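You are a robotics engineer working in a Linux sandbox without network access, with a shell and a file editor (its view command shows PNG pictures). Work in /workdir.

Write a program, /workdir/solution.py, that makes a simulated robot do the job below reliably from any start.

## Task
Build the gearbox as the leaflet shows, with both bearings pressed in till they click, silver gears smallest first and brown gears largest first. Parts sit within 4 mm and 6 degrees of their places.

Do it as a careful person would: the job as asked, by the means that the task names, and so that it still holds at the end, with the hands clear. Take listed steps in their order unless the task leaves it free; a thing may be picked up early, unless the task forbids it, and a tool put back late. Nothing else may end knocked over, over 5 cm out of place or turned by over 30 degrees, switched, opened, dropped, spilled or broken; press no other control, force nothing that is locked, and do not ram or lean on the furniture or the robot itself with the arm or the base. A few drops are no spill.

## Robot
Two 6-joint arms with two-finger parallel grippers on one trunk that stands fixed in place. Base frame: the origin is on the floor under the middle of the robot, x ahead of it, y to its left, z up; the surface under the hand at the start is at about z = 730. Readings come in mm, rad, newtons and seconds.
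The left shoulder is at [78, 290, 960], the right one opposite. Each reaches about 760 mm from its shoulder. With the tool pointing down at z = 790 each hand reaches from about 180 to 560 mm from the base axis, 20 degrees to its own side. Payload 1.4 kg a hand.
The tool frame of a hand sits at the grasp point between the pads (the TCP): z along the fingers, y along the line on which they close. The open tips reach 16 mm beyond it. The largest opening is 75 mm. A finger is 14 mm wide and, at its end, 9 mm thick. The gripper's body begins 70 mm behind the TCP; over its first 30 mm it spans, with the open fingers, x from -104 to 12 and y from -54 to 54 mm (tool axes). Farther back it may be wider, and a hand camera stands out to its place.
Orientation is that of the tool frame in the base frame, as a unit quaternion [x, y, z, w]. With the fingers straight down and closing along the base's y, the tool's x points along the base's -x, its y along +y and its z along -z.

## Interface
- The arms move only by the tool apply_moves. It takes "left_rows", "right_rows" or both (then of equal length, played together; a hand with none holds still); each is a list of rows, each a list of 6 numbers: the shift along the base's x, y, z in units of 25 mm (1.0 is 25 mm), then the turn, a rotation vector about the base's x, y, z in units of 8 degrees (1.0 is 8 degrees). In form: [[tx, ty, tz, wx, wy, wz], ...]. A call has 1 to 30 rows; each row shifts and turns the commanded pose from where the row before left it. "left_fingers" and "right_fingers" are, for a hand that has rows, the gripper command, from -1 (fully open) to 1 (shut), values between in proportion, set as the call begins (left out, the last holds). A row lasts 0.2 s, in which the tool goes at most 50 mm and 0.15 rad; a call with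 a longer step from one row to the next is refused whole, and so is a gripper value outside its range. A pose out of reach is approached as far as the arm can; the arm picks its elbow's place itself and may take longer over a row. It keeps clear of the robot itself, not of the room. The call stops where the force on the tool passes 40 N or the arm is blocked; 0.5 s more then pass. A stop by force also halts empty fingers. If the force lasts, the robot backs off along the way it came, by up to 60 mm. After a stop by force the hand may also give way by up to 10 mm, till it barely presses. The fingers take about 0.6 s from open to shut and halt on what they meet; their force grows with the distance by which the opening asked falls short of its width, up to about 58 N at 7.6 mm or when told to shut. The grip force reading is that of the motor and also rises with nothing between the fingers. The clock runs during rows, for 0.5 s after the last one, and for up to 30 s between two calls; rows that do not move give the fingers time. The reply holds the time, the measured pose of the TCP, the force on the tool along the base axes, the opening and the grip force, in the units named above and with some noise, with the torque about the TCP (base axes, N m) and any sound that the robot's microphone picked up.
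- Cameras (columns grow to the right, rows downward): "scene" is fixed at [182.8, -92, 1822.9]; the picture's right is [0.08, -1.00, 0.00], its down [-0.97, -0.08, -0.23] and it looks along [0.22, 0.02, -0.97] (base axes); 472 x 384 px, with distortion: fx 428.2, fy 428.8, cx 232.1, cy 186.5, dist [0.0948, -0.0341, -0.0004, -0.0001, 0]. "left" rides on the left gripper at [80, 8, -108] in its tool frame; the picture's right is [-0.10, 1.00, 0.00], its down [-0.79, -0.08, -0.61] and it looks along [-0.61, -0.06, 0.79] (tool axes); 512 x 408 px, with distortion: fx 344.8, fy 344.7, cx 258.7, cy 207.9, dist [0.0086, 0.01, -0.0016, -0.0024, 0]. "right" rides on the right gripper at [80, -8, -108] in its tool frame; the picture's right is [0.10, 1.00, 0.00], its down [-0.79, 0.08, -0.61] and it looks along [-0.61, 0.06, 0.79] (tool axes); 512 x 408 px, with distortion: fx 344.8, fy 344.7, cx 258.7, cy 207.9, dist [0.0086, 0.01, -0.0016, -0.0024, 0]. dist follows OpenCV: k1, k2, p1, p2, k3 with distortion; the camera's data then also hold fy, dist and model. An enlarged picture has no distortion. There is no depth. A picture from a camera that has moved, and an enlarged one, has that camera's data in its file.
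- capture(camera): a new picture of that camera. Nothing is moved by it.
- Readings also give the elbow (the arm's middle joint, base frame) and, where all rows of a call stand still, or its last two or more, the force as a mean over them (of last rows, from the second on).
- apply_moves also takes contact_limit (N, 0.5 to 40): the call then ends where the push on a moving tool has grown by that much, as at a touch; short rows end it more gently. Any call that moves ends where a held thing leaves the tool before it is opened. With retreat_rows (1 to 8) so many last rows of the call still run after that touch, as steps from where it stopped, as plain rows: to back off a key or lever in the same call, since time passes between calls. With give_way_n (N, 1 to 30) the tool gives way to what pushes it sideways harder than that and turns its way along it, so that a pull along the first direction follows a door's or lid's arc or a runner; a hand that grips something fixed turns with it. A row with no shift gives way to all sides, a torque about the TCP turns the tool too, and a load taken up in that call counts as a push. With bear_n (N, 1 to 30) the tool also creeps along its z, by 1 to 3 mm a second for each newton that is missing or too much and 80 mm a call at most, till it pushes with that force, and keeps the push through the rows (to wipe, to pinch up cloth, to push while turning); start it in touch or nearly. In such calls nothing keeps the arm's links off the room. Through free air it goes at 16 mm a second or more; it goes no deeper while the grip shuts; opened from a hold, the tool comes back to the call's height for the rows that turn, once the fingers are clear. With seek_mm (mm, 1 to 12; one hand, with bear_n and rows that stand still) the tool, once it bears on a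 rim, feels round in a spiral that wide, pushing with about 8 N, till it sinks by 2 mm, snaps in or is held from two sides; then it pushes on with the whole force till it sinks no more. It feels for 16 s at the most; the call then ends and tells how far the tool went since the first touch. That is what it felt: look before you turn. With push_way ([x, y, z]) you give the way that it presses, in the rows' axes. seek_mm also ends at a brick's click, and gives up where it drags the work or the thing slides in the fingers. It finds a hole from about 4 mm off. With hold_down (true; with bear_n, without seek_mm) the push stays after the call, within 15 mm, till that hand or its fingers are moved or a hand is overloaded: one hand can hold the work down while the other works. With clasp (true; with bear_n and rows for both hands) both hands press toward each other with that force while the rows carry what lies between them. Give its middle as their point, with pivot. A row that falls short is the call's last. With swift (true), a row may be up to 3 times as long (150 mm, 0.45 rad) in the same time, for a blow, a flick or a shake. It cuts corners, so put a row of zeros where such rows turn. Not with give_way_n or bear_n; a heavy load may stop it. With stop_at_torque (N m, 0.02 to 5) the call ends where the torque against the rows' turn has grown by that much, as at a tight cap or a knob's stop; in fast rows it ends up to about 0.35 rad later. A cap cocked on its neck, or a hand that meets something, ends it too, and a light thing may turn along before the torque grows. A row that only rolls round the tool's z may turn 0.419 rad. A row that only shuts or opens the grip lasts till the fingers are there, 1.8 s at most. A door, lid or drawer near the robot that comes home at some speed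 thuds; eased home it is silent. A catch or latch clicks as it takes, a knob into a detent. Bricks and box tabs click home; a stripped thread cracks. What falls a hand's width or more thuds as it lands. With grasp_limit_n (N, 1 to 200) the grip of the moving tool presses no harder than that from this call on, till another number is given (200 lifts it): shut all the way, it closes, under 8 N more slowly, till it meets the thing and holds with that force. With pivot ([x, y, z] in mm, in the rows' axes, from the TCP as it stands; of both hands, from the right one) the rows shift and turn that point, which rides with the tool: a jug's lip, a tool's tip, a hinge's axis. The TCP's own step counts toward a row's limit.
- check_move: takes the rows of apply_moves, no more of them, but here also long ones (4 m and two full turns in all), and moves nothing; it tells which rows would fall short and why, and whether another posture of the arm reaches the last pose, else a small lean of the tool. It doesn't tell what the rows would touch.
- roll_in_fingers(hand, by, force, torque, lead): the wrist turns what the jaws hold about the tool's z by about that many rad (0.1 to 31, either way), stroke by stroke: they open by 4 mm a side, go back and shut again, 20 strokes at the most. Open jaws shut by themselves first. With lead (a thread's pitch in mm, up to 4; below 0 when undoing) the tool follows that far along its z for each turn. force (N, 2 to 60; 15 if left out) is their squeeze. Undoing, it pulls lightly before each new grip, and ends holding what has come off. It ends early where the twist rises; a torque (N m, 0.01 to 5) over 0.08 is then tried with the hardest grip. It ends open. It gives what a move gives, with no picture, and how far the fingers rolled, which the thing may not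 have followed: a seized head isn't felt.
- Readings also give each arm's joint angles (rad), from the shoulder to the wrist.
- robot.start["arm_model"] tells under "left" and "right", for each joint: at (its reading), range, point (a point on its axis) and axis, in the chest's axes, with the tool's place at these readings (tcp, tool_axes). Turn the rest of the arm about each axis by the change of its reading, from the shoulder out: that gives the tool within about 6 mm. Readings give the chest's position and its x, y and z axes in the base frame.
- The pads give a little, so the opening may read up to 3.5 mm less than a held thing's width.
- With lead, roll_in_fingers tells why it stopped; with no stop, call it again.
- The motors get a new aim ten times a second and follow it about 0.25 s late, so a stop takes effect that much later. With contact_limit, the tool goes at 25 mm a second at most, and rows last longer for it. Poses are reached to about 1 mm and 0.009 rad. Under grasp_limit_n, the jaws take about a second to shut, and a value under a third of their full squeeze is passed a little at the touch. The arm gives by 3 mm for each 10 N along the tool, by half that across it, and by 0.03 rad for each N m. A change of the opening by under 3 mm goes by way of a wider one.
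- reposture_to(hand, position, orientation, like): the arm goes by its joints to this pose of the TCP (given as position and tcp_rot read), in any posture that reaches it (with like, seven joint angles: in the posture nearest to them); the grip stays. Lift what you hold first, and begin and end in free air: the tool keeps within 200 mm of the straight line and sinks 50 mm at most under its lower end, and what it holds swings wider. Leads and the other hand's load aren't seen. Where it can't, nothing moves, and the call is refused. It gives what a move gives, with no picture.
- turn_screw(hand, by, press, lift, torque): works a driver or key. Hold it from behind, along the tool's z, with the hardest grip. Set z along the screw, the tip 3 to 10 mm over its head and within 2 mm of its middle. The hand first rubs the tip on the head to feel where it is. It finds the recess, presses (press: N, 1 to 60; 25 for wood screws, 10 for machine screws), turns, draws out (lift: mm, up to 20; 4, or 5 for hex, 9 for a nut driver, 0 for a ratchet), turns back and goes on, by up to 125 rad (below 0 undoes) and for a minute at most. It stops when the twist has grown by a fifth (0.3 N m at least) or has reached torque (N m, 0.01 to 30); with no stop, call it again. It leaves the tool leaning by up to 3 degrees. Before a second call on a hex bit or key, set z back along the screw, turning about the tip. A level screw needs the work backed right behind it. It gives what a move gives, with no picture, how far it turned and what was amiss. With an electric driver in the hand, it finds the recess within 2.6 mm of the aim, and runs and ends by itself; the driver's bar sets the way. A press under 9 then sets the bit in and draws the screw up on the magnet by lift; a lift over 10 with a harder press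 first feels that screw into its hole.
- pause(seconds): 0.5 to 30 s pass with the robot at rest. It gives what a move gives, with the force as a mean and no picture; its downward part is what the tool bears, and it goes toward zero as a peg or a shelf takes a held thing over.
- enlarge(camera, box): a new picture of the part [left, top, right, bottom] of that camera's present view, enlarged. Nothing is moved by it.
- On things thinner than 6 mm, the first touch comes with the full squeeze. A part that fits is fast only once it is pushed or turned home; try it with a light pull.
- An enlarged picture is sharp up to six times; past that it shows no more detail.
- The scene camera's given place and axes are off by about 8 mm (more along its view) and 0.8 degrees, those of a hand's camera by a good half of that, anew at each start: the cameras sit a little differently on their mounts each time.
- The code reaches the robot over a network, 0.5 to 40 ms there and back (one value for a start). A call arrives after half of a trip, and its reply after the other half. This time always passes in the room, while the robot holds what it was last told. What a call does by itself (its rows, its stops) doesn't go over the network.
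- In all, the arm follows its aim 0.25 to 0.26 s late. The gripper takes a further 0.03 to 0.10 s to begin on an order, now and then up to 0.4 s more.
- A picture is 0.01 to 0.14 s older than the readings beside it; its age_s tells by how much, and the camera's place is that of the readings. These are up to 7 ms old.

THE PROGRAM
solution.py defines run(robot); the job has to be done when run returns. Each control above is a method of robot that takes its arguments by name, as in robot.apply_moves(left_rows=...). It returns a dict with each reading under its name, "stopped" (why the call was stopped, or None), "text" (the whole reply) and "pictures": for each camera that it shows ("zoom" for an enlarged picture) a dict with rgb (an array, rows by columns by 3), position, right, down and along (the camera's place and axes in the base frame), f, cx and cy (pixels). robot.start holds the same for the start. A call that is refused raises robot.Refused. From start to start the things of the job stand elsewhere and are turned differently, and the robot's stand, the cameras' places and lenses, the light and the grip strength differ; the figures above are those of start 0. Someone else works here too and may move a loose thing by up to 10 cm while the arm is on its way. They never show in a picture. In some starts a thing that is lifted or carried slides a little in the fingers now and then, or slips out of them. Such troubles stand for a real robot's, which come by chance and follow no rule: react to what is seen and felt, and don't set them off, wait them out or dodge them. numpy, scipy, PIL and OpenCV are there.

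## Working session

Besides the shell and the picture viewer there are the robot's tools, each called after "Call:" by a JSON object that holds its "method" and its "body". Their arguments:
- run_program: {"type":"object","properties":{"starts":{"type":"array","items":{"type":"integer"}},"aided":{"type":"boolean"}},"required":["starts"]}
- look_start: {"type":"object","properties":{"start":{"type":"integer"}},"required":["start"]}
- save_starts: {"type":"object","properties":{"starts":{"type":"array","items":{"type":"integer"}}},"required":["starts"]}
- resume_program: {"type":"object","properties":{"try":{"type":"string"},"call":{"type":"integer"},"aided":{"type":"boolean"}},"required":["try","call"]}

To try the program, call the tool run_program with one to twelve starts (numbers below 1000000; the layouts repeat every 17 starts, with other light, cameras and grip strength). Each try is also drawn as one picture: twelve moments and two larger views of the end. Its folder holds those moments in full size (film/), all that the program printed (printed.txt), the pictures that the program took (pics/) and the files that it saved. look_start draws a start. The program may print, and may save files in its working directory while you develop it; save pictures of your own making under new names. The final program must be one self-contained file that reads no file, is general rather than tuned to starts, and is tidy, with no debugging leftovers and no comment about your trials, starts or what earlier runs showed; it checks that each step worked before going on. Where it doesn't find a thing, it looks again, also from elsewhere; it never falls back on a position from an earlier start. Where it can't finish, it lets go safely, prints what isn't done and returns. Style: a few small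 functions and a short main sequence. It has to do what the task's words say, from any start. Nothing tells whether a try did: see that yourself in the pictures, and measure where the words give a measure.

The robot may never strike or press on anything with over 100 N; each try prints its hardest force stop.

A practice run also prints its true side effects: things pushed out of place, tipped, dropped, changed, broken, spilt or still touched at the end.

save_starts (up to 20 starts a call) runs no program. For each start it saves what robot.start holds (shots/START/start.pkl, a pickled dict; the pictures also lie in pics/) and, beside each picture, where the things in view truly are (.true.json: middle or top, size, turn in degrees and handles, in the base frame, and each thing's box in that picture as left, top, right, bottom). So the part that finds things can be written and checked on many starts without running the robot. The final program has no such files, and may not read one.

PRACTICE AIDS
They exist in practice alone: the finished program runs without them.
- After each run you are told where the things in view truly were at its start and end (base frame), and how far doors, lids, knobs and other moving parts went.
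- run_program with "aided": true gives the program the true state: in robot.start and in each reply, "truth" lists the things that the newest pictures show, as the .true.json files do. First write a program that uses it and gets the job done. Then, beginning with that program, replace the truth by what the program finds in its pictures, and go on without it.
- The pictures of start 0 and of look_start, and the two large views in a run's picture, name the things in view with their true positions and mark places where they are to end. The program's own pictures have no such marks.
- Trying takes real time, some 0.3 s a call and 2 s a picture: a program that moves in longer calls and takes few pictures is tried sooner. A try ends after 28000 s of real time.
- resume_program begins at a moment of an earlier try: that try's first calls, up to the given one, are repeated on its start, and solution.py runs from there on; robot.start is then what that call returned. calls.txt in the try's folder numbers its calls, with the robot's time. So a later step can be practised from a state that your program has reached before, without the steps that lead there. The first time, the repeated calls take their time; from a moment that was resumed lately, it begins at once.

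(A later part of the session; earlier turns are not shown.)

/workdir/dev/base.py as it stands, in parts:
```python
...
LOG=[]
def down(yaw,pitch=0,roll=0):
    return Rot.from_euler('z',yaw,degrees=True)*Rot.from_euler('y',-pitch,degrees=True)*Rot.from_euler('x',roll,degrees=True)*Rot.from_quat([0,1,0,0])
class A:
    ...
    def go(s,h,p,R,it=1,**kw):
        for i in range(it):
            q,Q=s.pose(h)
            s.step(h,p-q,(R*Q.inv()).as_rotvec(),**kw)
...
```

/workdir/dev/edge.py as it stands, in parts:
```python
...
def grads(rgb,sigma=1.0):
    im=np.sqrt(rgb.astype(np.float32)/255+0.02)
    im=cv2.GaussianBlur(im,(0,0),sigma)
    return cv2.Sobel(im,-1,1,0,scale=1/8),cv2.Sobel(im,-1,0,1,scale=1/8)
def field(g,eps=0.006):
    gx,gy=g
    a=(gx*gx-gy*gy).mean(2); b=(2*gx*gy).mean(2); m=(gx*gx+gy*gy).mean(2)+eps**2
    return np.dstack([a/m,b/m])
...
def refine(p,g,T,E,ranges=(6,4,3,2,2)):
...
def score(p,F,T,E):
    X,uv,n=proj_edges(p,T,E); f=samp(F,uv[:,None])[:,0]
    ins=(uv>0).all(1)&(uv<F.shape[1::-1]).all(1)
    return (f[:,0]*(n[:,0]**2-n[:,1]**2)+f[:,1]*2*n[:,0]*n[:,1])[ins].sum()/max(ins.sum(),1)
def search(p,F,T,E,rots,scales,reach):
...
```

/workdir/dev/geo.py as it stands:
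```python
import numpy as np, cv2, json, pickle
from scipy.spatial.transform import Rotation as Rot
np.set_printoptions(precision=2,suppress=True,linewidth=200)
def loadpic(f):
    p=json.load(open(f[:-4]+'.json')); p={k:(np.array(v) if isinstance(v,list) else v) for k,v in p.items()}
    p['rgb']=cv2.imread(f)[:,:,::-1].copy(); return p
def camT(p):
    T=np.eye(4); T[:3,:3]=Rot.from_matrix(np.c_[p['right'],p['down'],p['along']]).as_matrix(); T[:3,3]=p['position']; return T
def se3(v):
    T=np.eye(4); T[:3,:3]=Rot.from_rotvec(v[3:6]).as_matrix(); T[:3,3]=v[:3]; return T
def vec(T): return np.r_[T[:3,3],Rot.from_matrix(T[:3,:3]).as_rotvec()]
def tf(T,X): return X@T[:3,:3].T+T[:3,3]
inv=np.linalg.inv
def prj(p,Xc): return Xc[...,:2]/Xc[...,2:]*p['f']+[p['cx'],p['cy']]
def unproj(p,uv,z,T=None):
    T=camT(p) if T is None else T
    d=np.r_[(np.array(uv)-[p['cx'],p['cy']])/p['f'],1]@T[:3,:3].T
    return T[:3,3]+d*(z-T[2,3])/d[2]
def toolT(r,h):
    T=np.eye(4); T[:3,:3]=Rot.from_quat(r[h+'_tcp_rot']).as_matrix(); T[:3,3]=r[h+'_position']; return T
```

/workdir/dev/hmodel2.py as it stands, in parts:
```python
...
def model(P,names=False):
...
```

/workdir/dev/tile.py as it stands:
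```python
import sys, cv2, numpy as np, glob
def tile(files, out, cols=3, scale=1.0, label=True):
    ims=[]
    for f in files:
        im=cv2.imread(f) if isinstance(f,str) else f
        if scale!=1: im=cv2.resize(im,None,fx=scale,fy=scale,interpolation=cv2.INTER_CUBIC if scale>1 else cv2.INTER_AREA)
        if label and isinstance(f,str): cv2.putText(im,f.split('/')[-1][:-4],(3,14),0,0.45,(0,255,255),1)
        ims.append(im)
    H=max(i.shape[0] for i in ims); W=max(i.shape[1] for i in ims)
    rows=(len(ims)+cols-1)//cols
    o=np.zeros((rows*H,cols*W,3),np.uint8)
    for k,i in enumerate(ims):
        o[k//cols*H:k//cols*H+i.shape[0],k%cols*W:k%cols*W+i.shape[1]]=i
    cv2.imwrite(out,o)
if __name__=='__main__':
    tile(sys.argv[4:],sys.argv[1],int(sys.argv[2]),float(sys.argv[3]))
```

Call:
{"method": "resume_program", "body": {"try": "runs/008_start6", "call": 44}}

```text
start 6: the program ran to its end; ended at 53 s after 9 calls; force stops 0; side effects: none; picture: runs/009_start6/film.png
truly, at the start (base frame, mm): silver gear shaft middle [609.0, 208.0, 773.0], turned -156.0 degrees; small silver gear middle [573.0, -141.0, 740.0], turned 139.0 degrees; medium silver gear middle [467.0, -42.0, 739.0], turned -34.0 degrees; large silver gear middle [548.0, 68.0, 740.0], turned 91.0 degrees; brown gear shaft middle [288.0, -148.0, 769.0], turned 175.0 degrees; large brown gear middle [371.0, -196.0, 736.0], turned -114.0 degrees; medium brown gear middle [398.0, 342.0, 736.0], turned -178.0 degrees; small brown gear middle [528.0, -297.0, 736.0], turned -99.0 degrees; shaft bridge middle [445.0, -245.0, 736.0], turned -97.0 degrees; small red-sealed bearing middle [478.0, 333.0, 734.0], turned -119.0 degrees; large red-sealed bearing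 middle [454.0, 24.0, 743.0], turned 70.0 degrees; shaft block middle [375.0, 203.0, 742.0], turned -90.0 degrees; long gear tray middle [571.0, 20.0, 735.0], turned -88.0 degrees; cork clutch disc middle [368.0, -435.0, 744.0], turned -90.0 degrees; cork clutch disc middle [512.0, -435.0, 744.0], turned -62.0 degrees
truly, at the end (base frame, mm): silver gear shaft middle [609.0, 208.0, 773.0], turned -156.0 degrees; small silver gear middle [573.0, -141.0, 740.0], turned 139.0 degrees; medium silver gear middle [467.0, -42.0, 739.0], turned -34.0 degrees; large silver gear middle [548.0, 68.0, 740.0], turned 91.0 degrees; brown gear shaft middle [288.0, -148.0, 769.0], turned 175.0 degrees; large brown gear middle [371.0, -196.0, 736.0], turned -114.0 degrees; medium brown gear middle [398.0, 342.0, 736.0], turned -178.0 degrees; small brown gear middle [528.0, -297.0, 736.0], turned -99.0 degrees; shaft bridge middle [445.0, -245.0, 736.0], turned -97.0 degrees; small red-sealed bearing middle [478.0, 333.0, 734.0], turned -119.0 degrees; large red-sealed bearing middle [454.0, 24.0, 743.0], turned 70.0 degrees; shaft block middle [375.0, 203.0, 742.0], turned -90.0 degrees; black spring cap middle [440.0, 460.0, 739.0], turned -90.0 degrees; long gear tray middle [571.0, 20.0, 735.0], turned -88.0 degrees; gearbox leaflet middle [787.0, -70.0, 863.0], turned -95.0 degrees; ribbed drain board middle [440.0, -507.0, 736.0], turned -90.0 degrees
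45.0 [467.6, -176.0, 832.6] [0.342, 0.524, 0.0, 1.777, 0.447, 1.705, 0.045] 0.036 [ 355.1 -203.9  900.5] taken
47.6 [467.0, -176.3, 831.5] [0.342, 0.524, 0.0, 1.782, 0.445, 1.705, 0.045] 0.047 [ 354.8 -203.2  900. ] taken
50.1 [466.9, -176.3, 831.6] [0.342, 0.524, 0.0, 1.782, 0.445, 1.705, 0.045] 0.027 [ 354.7 -203.2  900. ] taken
```

```bash
cd /workdir; d=$(ls -d runs/* | tail -1); ls $d/pics | tail -14; python3 dev/tile.py dev/t.png 3 1 $(ls $d/pics/*.png | tail -6)
```

```text
053_right.json
053_right.png
054_zoom.json
054_zoom.png
057_right.json
057_right.png
058_zoom.json
058_zoom.png
060_right.json
060_right.png
061_zoom.json
061_zoom.png
```

View /workdir/dev/t.png

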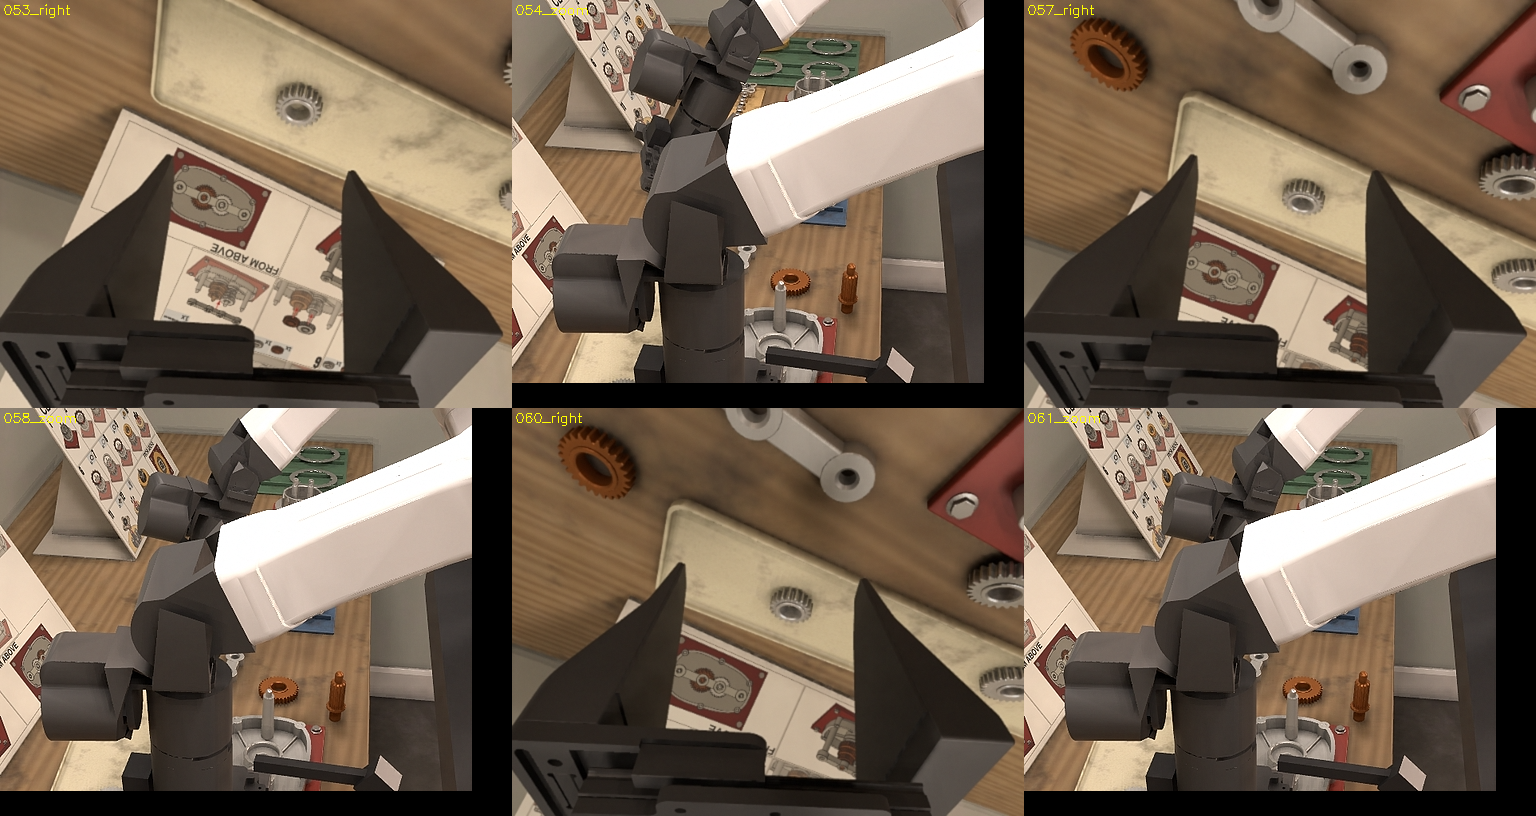

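```bash
cd /workdir; cat > solution.py <<'E'
import sys; sys.path.insert(0,'/workdir/dev')
from base import *
def run(robot):
    a=A(robot); out=[]
    for k in range(12):
        c=robot.capture(camera='right')
        print(a.r['time'],a.r['right_position'],a.r['right_joint angles'],c['pictures']['right']['age_s'],c['pictures']['right']['position'],c['text'])
        if k>=5: a.r=robot.pause(seconds=0.5)
        else: time.sleep(0.15)
E
```

```text
(no output)
```

Call:
{"method": "resume_program", "body": {"try": "runs/008_start6", "call": 44}}

```text
start 6: the program ran to its end; ended at 53 s after 19 calls; force stops 0; side effects: none; picture: runs/010_start6/film.png
truly, at the start (base frame, mm): silver gear shaft middle [609.0, 208.0, 773.0], turned -156.0 degrees; small silver gear middle [573.0, -141.0, 740.0], turned 139.0 degrees; medium silver gear middle [467.0, -42.0, 739.0], turned -34.0 degrees; large silver gear middle [548.0, 68.0, 740.0], turned 91.0 degrees; brown gear shaft middle [288.0, -148.0, 769.0], turned 175.0 degrees; large brown gear middle [371.0, -196.0, 736.0], turned -114.0 degrees; medium brown gear middle [398.0, 342.0, 736.0], turned -178.0 degrees; small brown gear middle [528.0, -297.0, 736.0], turned -99.0 degrees; shaft bridge middle [445.0, -245.0, 736.0], turned -97.0 degrees; small red-sealed bearing middle [478.0, 333.0, 734.0], turned -119.0 degrees; large red-sealed bearing middle [454.0, 24.0, 743.0], turned 70.0 degrees; shaft block middle [375.0, 203.0, 742.0], turned -90.0 degrees; long gear tray middle [571.0, 20.0, 735.0], turned -88.0 degrees; cork clutch disc middle [368.0, -435.0, 744.0], turned -90.0 degrees; cork clutch disc middle [512.0, -435.0, 744.0], turned -62.0 degrees
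truly, at the end (base frame, mm): silver gear shaft middle [609.0, 208.0, 773.0], turned -156.0 degrees; small silver gear middle [573.0, -141.0, 740.0], turned 139.0 degrees; medium silver gear middle [467.0, -42.0, 739.0], turned -34.0 degrees; large silver gear middle [548.0, 68.0, 740.0], turned 91.0 degrees; brown gear shaft middle [288.0, -148.0, 769.0], turned 175.0 degrees; large brown gear middle [371.0, -196.0, 736.0], turned -114.0 degrees; medium brown gear middle [398.0, 342.0, 736.0], turned -178.0 degrees; small brown gear middle [528.0, -297.0, 736.0], turned -99.0 degrees; shaft bridge middle [445.0, -245.0, 736.0], turned -97.0 degrees; small red-sealed bearing middle [478.0, 333.0, 734.0], turned -119.0 degrees; shaft block middle [375.0, 203.0, 742.0], turned -90.0 degrees; yellow bump stop middle [340.0, 480.0, 741.0], turned -90.0 degrees; black spring cap middle [440.0, 460.0, 739.0], turned -90.0 degrees; long gear tray middle [571.0, 20.0, 735.0], turned -88.0 degrees; gearbox leaflet middle [787.0, -70.0, 863.0], turned -95.0 degrees; ribbed drain board middle [440.0, -507.0, 736.0], turned -90.0 degrees
45.0 [467.6, -176.0, 832.6] [0.342, 0.524, 0.0, 1.777, 0.447, 1.705, 0.045] 0.036 [ 355.1 -203.9  900.5] taken
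45.0 [467.6, -176.0, 832.6] [0.342, 0.524, 0.0, 1.777, 0.447, 1.705, 0.045] 0.017 [ 355.3 -203.8  900.5] taken
45.0 [467.6, -176.0, 832.6] [0.342, 0.524, 0.0, 1.777, 0.447, 1.705, 0.045] 0.031 [ 355.4 -203.8  900.5] taken
45.0 [467.6, -176.0, 832.6] [0.342, 0.524, 0.0, 1.777, 0.447, 1.705, 0.045] 0.035 [ 355.3 -203.8  900.4] taken
45.0 [467.6, -176.0, 832.6] [0.342, 0.524, 0.0, 1.777, 0.447, 1.705, 0.045] 0.038 [ 355.5 -204.5  900.3] taken
45.0 [467.6, -176.0, 832.6] [0.342, 0.524, 0.0, 1.777, 0.447, 1.705, 0.045] 0.042 [ 355.4 -204.5  900.2] taken
46.9 [467.7, -176.3, 830.8] [0.342, 0.524, 0.0, 1.78, 0.445, 1.705, 0.045] 0.032 [ 354.9 -204.2  899.6] taken
47.9 [467.7, -176.3, 830.8] [0.342, 0.524, 0.0, 1.782, 0.445, 1.705, 0.045] 0.021 [ 354.9 -204.2  899.6] taken
49.0 [467.6, -176.3, 830.8] [0.342, 0.524, 0.0, 1.782, 0.445, 1.705, 0.045] 0.044 [ 354.9 -204.2  899.6] taken
50.0 [467.6, -176.3, 830.9] [0.342, 0.524, 0.0, 1.782, 0.445, 1.705, 0.045] 0.043 [ 354.8 -204.2  899.6] taken
51.0 [467.6, -176.3, 830.9] [0.342, 0.524, 0.0, 1.782, 0.445, 1.705, 0.045] 0.043 [ 354.8 -204.2  899.6] taken
52.0 [467.6, -176.3, 830.9] [0.342, 0.524, 0.0, 1.782, 0.445, 1.705, 0.045] 0.032 [ 354.8 -204.3  899.7] taken
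```

```bash
cd /workdir; d=$(ls -d runs/* | tail -1); tail -19 $d/calls.txt | tr '\n' ';'; python3 dev/tile.py dev/t.png 6 0.55 $(ls $d/pics/*.png | tail -12)
```

```text
45 45.0 s capture;46 45.2 s capture;47 45.4 s capture;48 45.6 s capture;49 45.7 s capture;50 45.9 s capture;51 46.9 s pause;52 46.9 s capture;53 47.9 s pause;54 48.0 s capture;55 49.0 s pause;56 49.0 s capture;57 50.0 s pause;58 50.0 s capture;59 51.0 s pause;60 51.0 s capture;61 52.0 s pause;62 52.0 s capture;63 53.1 s pause;
```

View /workdir/dev/t.png

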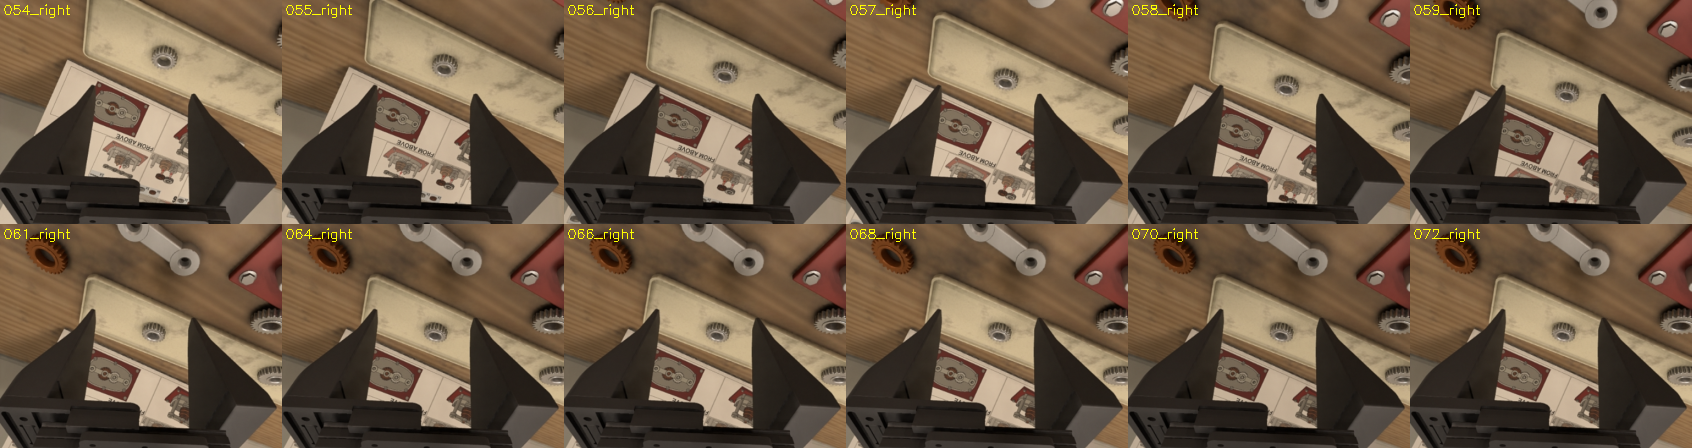

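```bash
cd /workdir; cat > dev/kin.py <<'E'
from geo import *
def ik(T,side):
    R,p=T[:3,:3],T[:3,3]; C=p-166.7*R[:,2]-44*R[:,0]-[60,side*300,960]
    az=np.arctan2(C[1],C[0]); f=np.array([np.cos(az),np.sin(az),0]); l=np.array([-np.sin(az),np.cos(az),0])
    z=R[:,2]; b=np.arcsin(z@l); a=np.arctan2(z@f,-z[2]); link=np.sin(a)*f+[0,0,-np.cos(a)]
    W=C-73.7*link; r,h=W@f-20,W[2]; d=np.hypot(r,h)
    c=(d*d-264**2-252.2**2)/(2*264*252.2); e=np.arccos(np.clip(c,-1,1))
    q2=np.arctan2(r,h)-np.arctan2(252.2*np.sin(e),264+252.2*np.cos(e)); q4=e+0.2402
    x0=np.cross(l,link)
    q7=np.arctan2(np.cross(x0,R[:,0])@z,x0@R[:,0])
    return np.array([az,q2,q4,np.pi-a-q2-q4,b,q7]),d
if __name__=='__main__':
    K=pickle.load(open('K.pkl','rb')); np.set_printoptions(precision=3)
    for k in K[:32:5]:
        print(k['h'],ik(toolT(k['r'],k['h']),1 if k['h']=='left' else -1)[0],np.array(k['q'])[[0,1,3,4,5,6]])
E
cd dev; python3 kin.py; cd ..; cat > solution.py <<'E'
import sys; sys.path.insert(0,'/workdir/dev')
from base import *
def run(robot):
    a=A(robot)
    blk=[t for t in robot.start['truth'] if t['name']=='shaft block'][0]['centre']
    H=np.array([blk[0],blk[1]-204,760.])
    for h,sg in(('left',-1),('right',1)):
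        o='right' if h=='left' else 'left'
        a.go(o,np.array([300,sg*400,980.]),down(sg*20))
        B=np.array([60,-sg*300,0]); d=H-B; az=np.arctan2(d[1],d[0]); f=np.array([np.cos(az),np.sin(az),0]); rH=np.linalg.norm(d[:2])
        for rw,sp in ((380,30),(480,30),(515,30),(528,30),(380,30),(528,10),(380,10),(500,30),(400,30)):
            best=None
            for pitch in np.arange(-35,45,1.):
                R=down(np.degrees(az),pitch); v=R.apply([-0.4,0,0.92]); c=R.apply([80,0,-108])
                cam=H+v*((890+c[2]-H[2])/v[2]); P=cam-c; W=P+R.apply([-44,0,-240.4])-B-20*f-[0,0,960]
                e=abs(np.linalg.norm(W)+20-rw)
                if best is None or e<best[0]: best=e,P,R
            a.go(h,best[1],best[2],speed=sp)
            for k in range(4):
                z=robot.enlarge(camera=h,box=[0,0,512,408])['pictures']['zoom']
                LOG.append(dict(h=h,tag=(rw,sp,k),r={k:v for k,v in a.r.items() if k!='pictures'},z=z))
                time.sleep((0.5,0.8,1.5,0)[k])
    pickle.dump(dict(log=LOG,start=robot.start,H=H),open('log.pkl','wb'))
E
```

```text
left [-0.672  0.688  1.098  1.359 -0.129  0.485] [ 0.674  0.682  1.108  1.354  1.443 -0.483]
left [-0.903  0.929  0.825  1.512  0.177  1.001] [ 0.904  0.925  0.834  1.508  1.749 -0.998]
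left [-0.829  0.855  0.86   1.44   0.005  0.737] [ 0.831  0.853  0.864  1.438  1.576 -0.738]
left [-0.83   0.858  0.975  1.33  -0.003  0.741] [ 0.831  0.852  0.991  1.319  1.567 -0.74 ]
right [ 0.835  0.965  0.769  1.535 -0.09  -0.989] [ 0.834  0.963  0.773  1.532  1.66  -0.99 ]
right [ 0.727  0.94   0.779  1.525  0.056 -0.497] [ 0.726  0.937  0.784  1.522  1.515 -0.496]
right [ 0.811  0.794  1.099  1.265 -0.001 -0.745] [ 0.812  0.796  1.096  1.267  1.573 -0.745]
```

Call:
{"method": "run_program", "body": {"starts": [6,11], "aided": true}}

```text
start 6: the program ran to its end; ended at 85 s after 92 calls; force stops 0; side effects: none; picture: runs/011_start6/film.png
truly, at the start (base frame, mm): silver gear shaft middle [609.0, 208.0, 773.0], turned -156.0 degrees; small silver gear middle [573.0, -141.0, 740.0], turned 139.0 degrees; medium silver gear middle [467.0, -42.0, 739.0], turned -34.0 degrees; large silver gear middle [548.0, 68.0, 740.0], turned 91.0 degrees; brown gear shaft middle [288.0, -148.0, 769.0], turned 175.0 degrees; large brown gear middle [371.0, -196.0, 736.0], turned -114.0 degrees; medium brown gear middle [398.0, 342.0, 736.0], turned -178.0 degrees; small brown gear middle [528.0, -297.0, 736.0], turned -99.0 degrees; shaft bridge middle [445.0, -245.0, 736.0], turned -97.0 degrees; small red-sealed bearing middle [478.0, 333.0, 734.0], turned -119.0 degrees; large red-sealed bearing middle [454.0, 24.0, 743.0], turned 70.0 degrees; shaft block middle [375.0, 203.0, 742.0], turned -90.0 degrees; long gear tray middle [571.0, 20.0, 735.0], turned -88.0 degrees; cork clutch disc middle [368.0, -435.0, 744.0], turned -90.0 degrees; cork clutch disc middle [512.0, -435.0, 744.0], turned -62.0 degrees
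truly, at the end (base frame, mm): silver gear shaft middle [609.0, 208.0, 773.0], turned -156.0 degrees; small silver gear middle [573.0, -141.0, 740.0], turned 139.0 degrees; medium silver gear middle [467.0, -42.0, 739.0], turned -34.0 degrees; large silver gear middle [548.0, 68.0, 740.0], turned 91.0 degrees; brown gear shaft middle [288.0, -148.0, 769.0], turned 175.0 degrees; large brown gear middle [371.0, -196.0, 736.0], turned -114.0 degrees; medium brown gear middle [398.0, 342.0, 736.0], turned -178.0 degrees; small brown gear middle [528.0, -297.0, 736.0], turned -99.0 degrees; shaft bridge middle [445.0, -245.0, 736.0], turned -97.0 degrees; small red-sealed bearing middle [478.0, 333.0, 734.0], turned -119.0 degrees; large red-sealed bearing middle [454.0, 24.0, 743.0], turned 70.0 degrees; yellow bump stop middle [340.0, 480.0, 741.0], turned -90.0 degrees; black spring cap middle [440.0, 460.0, 739.0], turned -90.0 degrees; long gear tray middle [571.0, 20.0, 735.0], turned -88.0 degrees; shaft block middle [375.0, 203.0, 742.0], turned -90.0 degrees; spring collar middle [340.0, 710.0, 739.0], turned -90.0 degrees

start 11: the program ran to its end; ended at 88 s after 92 calls; force stops 0; side effects: none; picture: runs/011_start11/film.png
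truly, at the start (base frame, mm): silver gear shaft middle [471.0, 53.0, 777.0], turned -177.0 degrees; small silver gear middle [377.0, -103.0, 736.0], turned -129.0 degrees; medium silver gear middle [446.0, -264.0, 736.0], turned 12.0 degrees; large silver gear middle [625.0, 104.0, 740.0], turned 18.0 degrees; brown gear shaft middle [397.0, 229.0, 742.0], turned 13.0 degrees; large brown gear middle [666.0, -8.0, 740.0], turned 22.0 degrees; medium brown gear middle [490.0, 278.0, 736.0], turned -83.0 degrees; small brown gear middle [757.0, -365.0, 736.0], turned 42.0 degrees; shaft bridge middle [452.0, -364.0, 736.0], turned 29.0 degrees; small red-sealed bearing middle [548.0, -31.0, 742.0], turned -102.0 degrees; large red-sealed bearing middle [629.0, 209.0, 736.0], turned 34.0 degrees; yellow bump stop middle [440.0, 380.0, 741.0], turned -90.0 degrees; spring collar middle [440.0, 610.0, 739.0], turned -90.0 degrees; black spring cap middle [540.0, 360.0, 739.0], turned -90.0 degrees; shaft block middle [444.0, 103.0, 742.0], turned -94.0 degrees; long gear tray middle [645.0, -105.0, 735.0], turned -90.0 degrees
truly, at the end (base frame, mm): silver gear shaft middle [471.0, 53.0, 777.0], turned -177.0 degrees; small silver gear middle [377.0, -103.0, 736.0], turned -129.0 degrees; medium silver gear middle [446.0, -264.0, 736.0], turned 12.0 degrees; large silver gear middle [625.0, 104.0, 740.0], turned 18.0 degrees; brown gear shaft middle [397.0, 229.0, 742.0], turned 13.0 degrees; large brown gear middle [666.0, -8.0, 740.0], turned 22.0 degrees; medium brown gear middle [490.0, 278.0, 736.0], turned -83.0 degrees; small brown gear middle [757.0, -365.0, 736.0], turned 42.0 degrees; shaft bridge middle [452.0, -364.0, 736.0], turned 29.0 degrees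; small red-sealed bearing middle [548.0, -31.0, 742.0], turned -102.0 degrees; large red-sealed bearing middle [629.0, 209.0, 736.0], turned 34.0 degrees; yellow bump stop middle [440.0, 380.0, 741.0], turned -90.0 degrees; shaft block middle [444.0, 103.0, 742.0], turned -94.0 degrees; long gear tray middle [645.0, -105.0, 735.0], turned -90.0 degrees; black spring cap middle [540.0, 360.0, 739.0], turned -90.0 degrees; spring collar middle [440.0, 610.0, 739.0], turned -90.0 degrees
```

```bash
cd /workdir/dev; cat > t7.py <<'E'
from hmodel2 import *
from kin import ik
P=pickle.load(open('P2.pkl','rb')); E=model(P)
for s,Hc in ((6,(375,-1)),(11,(445,-101))):
    D=pickle.load(open(f'/workdir/runs/011_start{s}/log.pkl','rb')); H=se3([*Hc,730,0,0,0])
    for L in D['log']:
        h=L['h']; p=L['z']; sd=1 if h=='left' else -1; mount=inv(toolT(D['start'],h))@camT(D['start']['pictures'][h])
        g=grads(p['rgb'],0.8); F=field(g); T0=inv(camT(p))@H
        res=search(p,F,T0,E,range(-6,7,3),(0.88,0.94,1,1.06,1.12),130)
        c=[refine(p,g,T,E,(8,6,4,3,2)) for v,T in res[:3]]; sc=[score(p,F,T,E) for T in c]; T=c[np.argmax(sc)]
        t=H@inv(T)@inv(mount); rd=camT(p)@inv(mount)
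        e=np.r_[t[:3,3]-rd[:3,3],np.degrees(Rot.from_matrix(t[:3,:3]@rd[:3,:3].T).as_rotvec())]
        q0,d0=ik(rd,sd); q1,d1=ik(t,sd)
        if L['tag'][2]==0: print(); print(s,h[0],L['tag'][:2],'q4 %.2f'%q0[2],end=' ')
        print(e.round(0).astype(int)[:3] if L['tag'][2]<3 else e.round(1),'%.2f'%max(sc) if max(sc)<.65 else '',end=' ')
        if L['tag'][2]==3: print('dq',np.degrees(q1-q0).round(1),end='')
E
time python3 t7.py
```

```text
6 l (380, 30) q4 1.84 [ 2  6 -6]  [ 2  6 -6]  [ 2  6 -6]  [ 2.4  5.9 -6.   2.1 -0.4 -1. ]  dq [0.1 0.9 0.2 0.1 1.4 1.6]
6 l (480, 30) q4 1.18 [ 4  4 -6]  [ 3  6 -6]  [ 3  6 -6]  [ 2.8  6.2 -6.1  1.8 -0.1 -1.1]  dq [ 0.2  1.  -0.   0.3  1.3  1.4]
6 l (515, 30) q4 0.77 [ 1  4 -6]  [ 3  5 -6]  [ 3  5 -6]  [ 2.8  5.  -5.8  1.5 -0.2 -1.3]  dq [ 0.1  0.7  0.3 -0.2  1.4  1.2]
6 l (528, 30) q4 0.76 [ 3  5 -6]  [ 3  5 -6]  [ 3  5 -6]  [ 3.4  4.7 -6.3  1.5 -0.1 -1.4]  dq [ 0.1  1.1 -0.3  0.2  1.3  1.3]
6 l (380, 30) q4 1.83 [ 1  6 -5]  [ 1  5 -6]  [ 1  5 -6]  [ 0.5  4.8 -6.2  2.  -0.4 -1.2]  dq [-0.2  0.8  0.4 -0.   1.4  1.4]
6 l (528, 10) q4 0.69 [ 4  2 -7]  [ 3  4 -6]  [ 3  4 -6]  [ 3.   3.9 -6.1  1.5 -0.2 -1.4]  dq [ 0.   1.2 -0.6  0.3  1.3  1.4]
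6 l (380, 10) q4 1.80 [ 0  5 -5]  [ 1  5 -6]  [ 1  5 -6]  [ 1.2  5.4 -6.1  2.1 -0.2 -1.4]  dq [-0.1  0.9  0.2  0.1  1.3  1.7]
6 l (500, 30) q4 1.02 [ 2  4 -6]  [ 3  4 -6]  [ 3  4 -6]  [ 2.6  3.7 -5.7  1.6 -0.2 -1.3]  dq [-0.   1.1 -0.5  0.3  1.3  1.3]
6 l (400, 30) q4 1.69 [ 1  8 -6]  [ 2  7 -6]  [ 2  7 -6]  [ 2.1  6.6 -5.9  2.  -0.2 -1.3]  dq [0.2 0.8 0.3 0.1 1.3 1.7]
6 r (380, 30) q4 1.83 [  6 -13  -2]  [  8 -14  -1]  [  8 -14  -1]  [  7.7 -14.   -1.2  -5.9   0.7   3.9]  dq [-0.6  3.1 -4.2  5.6 -2.6 -5.3]
6 r (480, 30) q4 1.15 [ 10 -11   2]  [ 10 -11   2]  [ 10 -11   2]  [ 10.  -11.3   1.9  -5.1   1.2   4.3]  dq [-0.4  5.  -8.3  7.5 -2.9 -4.7]
6 r (515, 30) q4 0.81 [  9 -11   1]  [  9 -10   3]  [  9 -10   3]  [  9.  -10.    3.2  -4.7   1.1   4.5]  dq [ -0.1   7.8 -14.4  10.5  -3.1  -4.4]
6 r (528, 30) q4 0.71 [ 10 -12   2]  [ 10 -12   2]  [ 10 -12   2]  [  9.9 -12.    2.3  -4.9   0.8   4.3]  dq [ -0.3  10.4 -19.8  13.2  -3.2  -4.5]
6 r (380, 30) q4 1.80 [18 -2 14]  [  9 -12   2]  [  9 -12   1]  [  8.9 -11.7   0.6  -5.8   0.9   4.4]  dq [-0.4  3.6 -4.8  5.6 -2.9 -5.2]
6 r (528, 10) q4 0.64 [  3 -13  -9] 0.61 [  9 -13   0]  [  9 -12   0]  [  9.3 -12.3   0.1  -5.3   0.7   4.1]  dq [ -0.3  12.  -22.8  14.8  -3.4  -4.5]
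6 r (380, 10) q4 1.81 [  8 -12   0]  [  8 -11   1]  [  8 -11   1]  [  7.7 -11.4   0.9  -5.7   1.    4.3]  dq [-0.2  3.6 -4.7  5.6 -2.9 -4.9]
6 r (500, 30) q4 1.02 [10 -9  1]  [ 10 -11   2]  [ 10 -11   2]  [  9.9 -10.8   2.1  -5.2   1.1   4.7]  dq [ -0.2   6.1 -10.5   8.7  -3.2  -4.7]
6 r (400, 30) q4 1.68 [  7 -14   1]  [  9 -14   0]  [  9 -14   0]  [  8.8 -13.7  -0.   -6.    0.9   4. ]  dq [-0.5  3.6 -4.9  5.9 -3.  -5. ]
11 l (380, 30) q4 1.88 [-31  24 -14] 0.64 [-27  23 -13] 0.64 [-27  23 -13] 0.65 [-27.3  22.9 -12.6   1.3   4.    1.1] 0.65 dq [ 0.2 -3.4  6.4  0.7 -1.3 -1.8]
11 l (480, 30) q4 1.15 [-22  19  -9]  [-27  23  -9]  [-27  23  -9]  [-26.8  23.   -9.4   1.8   3.7   2.2]  dq [ 0.1 -4.6  9.5 -1.  -0.8 -2.4]
11 l (515, 30) q4 0.74 [-29  22  -7]  [-30  21  -6]  [-30  21  -6]  [-29.9  21.1  -6.3   1.9   3.5   2.2]  dq [-0.3 -7.3 15.  -3.8 -0.8 -2.6]
11 l (528, 30) q4 0.51 [-27  24  -9]  [-29  23  -7]  [-29  23  -7]  [-28.8  23.1  -7.3   2.    3.7   2.3]  dq [ -0.  -10.5  21.6  -7.1  -0.9  -2.5]
11 l (380, 30) q4 1.84 [-29  23  -9] 0.62 [-28  21 -13] 0.62 [-28  21 -13] 0.62 [-27.5  20.8 -13.5   1.7   3.8   1.1] 0.62 dq [-0.2 -3.   6.2  0.6 -0.8 -1.9]
11 l (528, 10) q4 0.55 [-27  23 -10]  [-30  23  -8]  [-30  23  -8]  [-29.7  23.1  -7.8   2.2   3.7   2.2]  dq [ -0.2 -10.   20.4  -6.3  -0.6  -2.6]
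11 l (380, 10) q4 1.85 [-30  22 -13] 0.61 [-28  22 -13] 0.63 [-28  23 -13] 0.62 [-28.3  22.7 -13.1   1.6   3.9   1.1] 0.63 dq [-0.1 -3.3  6.6  0.5 -1.  -1.8]
11 l (500, 30) q4 0.96 [-24  20  -9]  [-28  22  -9]  [-28  22  -9]  [-27.6  22.4  -8.9   2.    3.8   2.3]  dq [-0.1 -5.3 11.  -1.6 -0.7 -2.6]
11 l (400, 30) q4 1.70 [-32  24 -12] 0.64 [-28  23 -13] 0.65 [-28  23 -13]  [-27.8  22.7 -12.5   1.7   3.8   1.3] 0.65 dq [-0.  -3.3  6.9  0.3 -0.9 -1.9]
11 r (380, 30) q4 1.84 [-29  13  11] 0.57 [-27  11  13] 0.56 [-26  14  11] 0.58 [-25.5  13.6  13.3   2.3   1.5  -1.5] 0.57 dq [ 2.6 -4.   2.   2.2  1.4  4.7]
11 r (480, 30) q4 1.21 [-24  15   4] 0.58 [-29  12   5] 0.60 [-29  12   5] 0.60 [-29.4  12.4   5.    1.9   0.   -0.1] 0.60 dq [ 2.6 -6.1  8.8 -3.7  1.5  2.8]
11 r (515, 30) q4 0.84 [-31  16  -1]  [-32  15   1] 0.62 [-33  15   1] 0.64 [-32.6  15.    0.9   1.6  -1.6  -1. ] 0.62 dq [ 3.2 -9.7 16.6 -9.1  1.   4.2]
11 r (528, 30) q4 0.78 [-34  14   0]  [-36  15  -1]  [-36  15  -1]  [-36.2  15.2  -0.8   1.5  -3.2  -1.8]  dq [  3.6 -12.6  21.9 -12.8   0.4   5.5]
11 r (380, 30) q4 1.85 [-34   7   6] 0.55 [-25  14   9] 0.56 [-25  14   9] 0.57 [-25.4  13.4   8.9   2.1   0.6  -1.6] 0.57 dq [ 2.9 -4.3  3.5  0.3  0.8  5. ]
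11 r (528, 10) q4 0.67 [-29  18   9]  [-36  16   1]  [-37  13  -2]  [-37.2  12.9  -1.7   1.6  -3.1  -1.8]  dq [  3.4 -14.8  26.5 -15.2   0.1   5.2]
11 r (380, 10) q4 1.84 [-30  10  10] 0.57 [-25  10  11] 0.56 [-26  10  10] 0.57 [-25.2   9.6  10.8   1.9   0.9   0.9] 0.57 dq [ 2.4 -4.4  3.1  1.2  1.7  1.9]
11 r (500, 30) q4 0.97 [-31  20   3]  [-33  17   1]  [-33  17   1]  [-33.9  16.8   0.9   1.4  -2.3  -1.3]  dq [ 3.8 -9.4 15.4 -8.8  0.1  5.1]
11 r (400, 30) q4 1.71 [-30  11  10] 0.55 [-28  10   8] 0.58 [-27  14  12] 0.56 [-26.9  14.   11.6   1.9   0.9  -1.7] 0.56 dq [ 2.9 -4.4  3.3  0.9  1.2  4.9]
real	2m29.251s
user	2m28.760s
sys	0m0.621s
```

```bash
cd /workdir/dev; cat > t8.py <<'E'
from edge import *
from tile import tile
out=[]
for s,idx in ((6,(14,20,23,32,35,36)),(5,(5,6,7,8,11,18))):
    D=pickle.load(open(f'/workdir/runs/008_start{s}/log.pkl','rb'))['log']
    for i in idx:
        z=D[i]['zooms'][0]; print(s,i,D[i]['tag'],z['f'])
        im=z['rgb'][30:380,80:440,::-1]; out.append(cv2.resize(im,None,fx=1.3,fy=1.3,interpolation=cv2.INTER_CUBIC))
tile(out,'t.png',4)
E
python3 t8.py
```

```text
6 14 large silver gear 809.9
6 20 large brown gear 799.5
6 23 medium brown gear 799.5
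6 32 small red-sealed bearing 809.9
6 35 large red-sealed bearing 785.1
6 36 large red-sealed bearing 824.5
5 5 silver gear shaft 915.6
5 6 silver gear shaft 1021.0
5 7 silver gear shaft 901.6
5 8 small silver gear 796.0
5 11 medium silver gear 803.3
5 18 brown gear shaft 854.3
```

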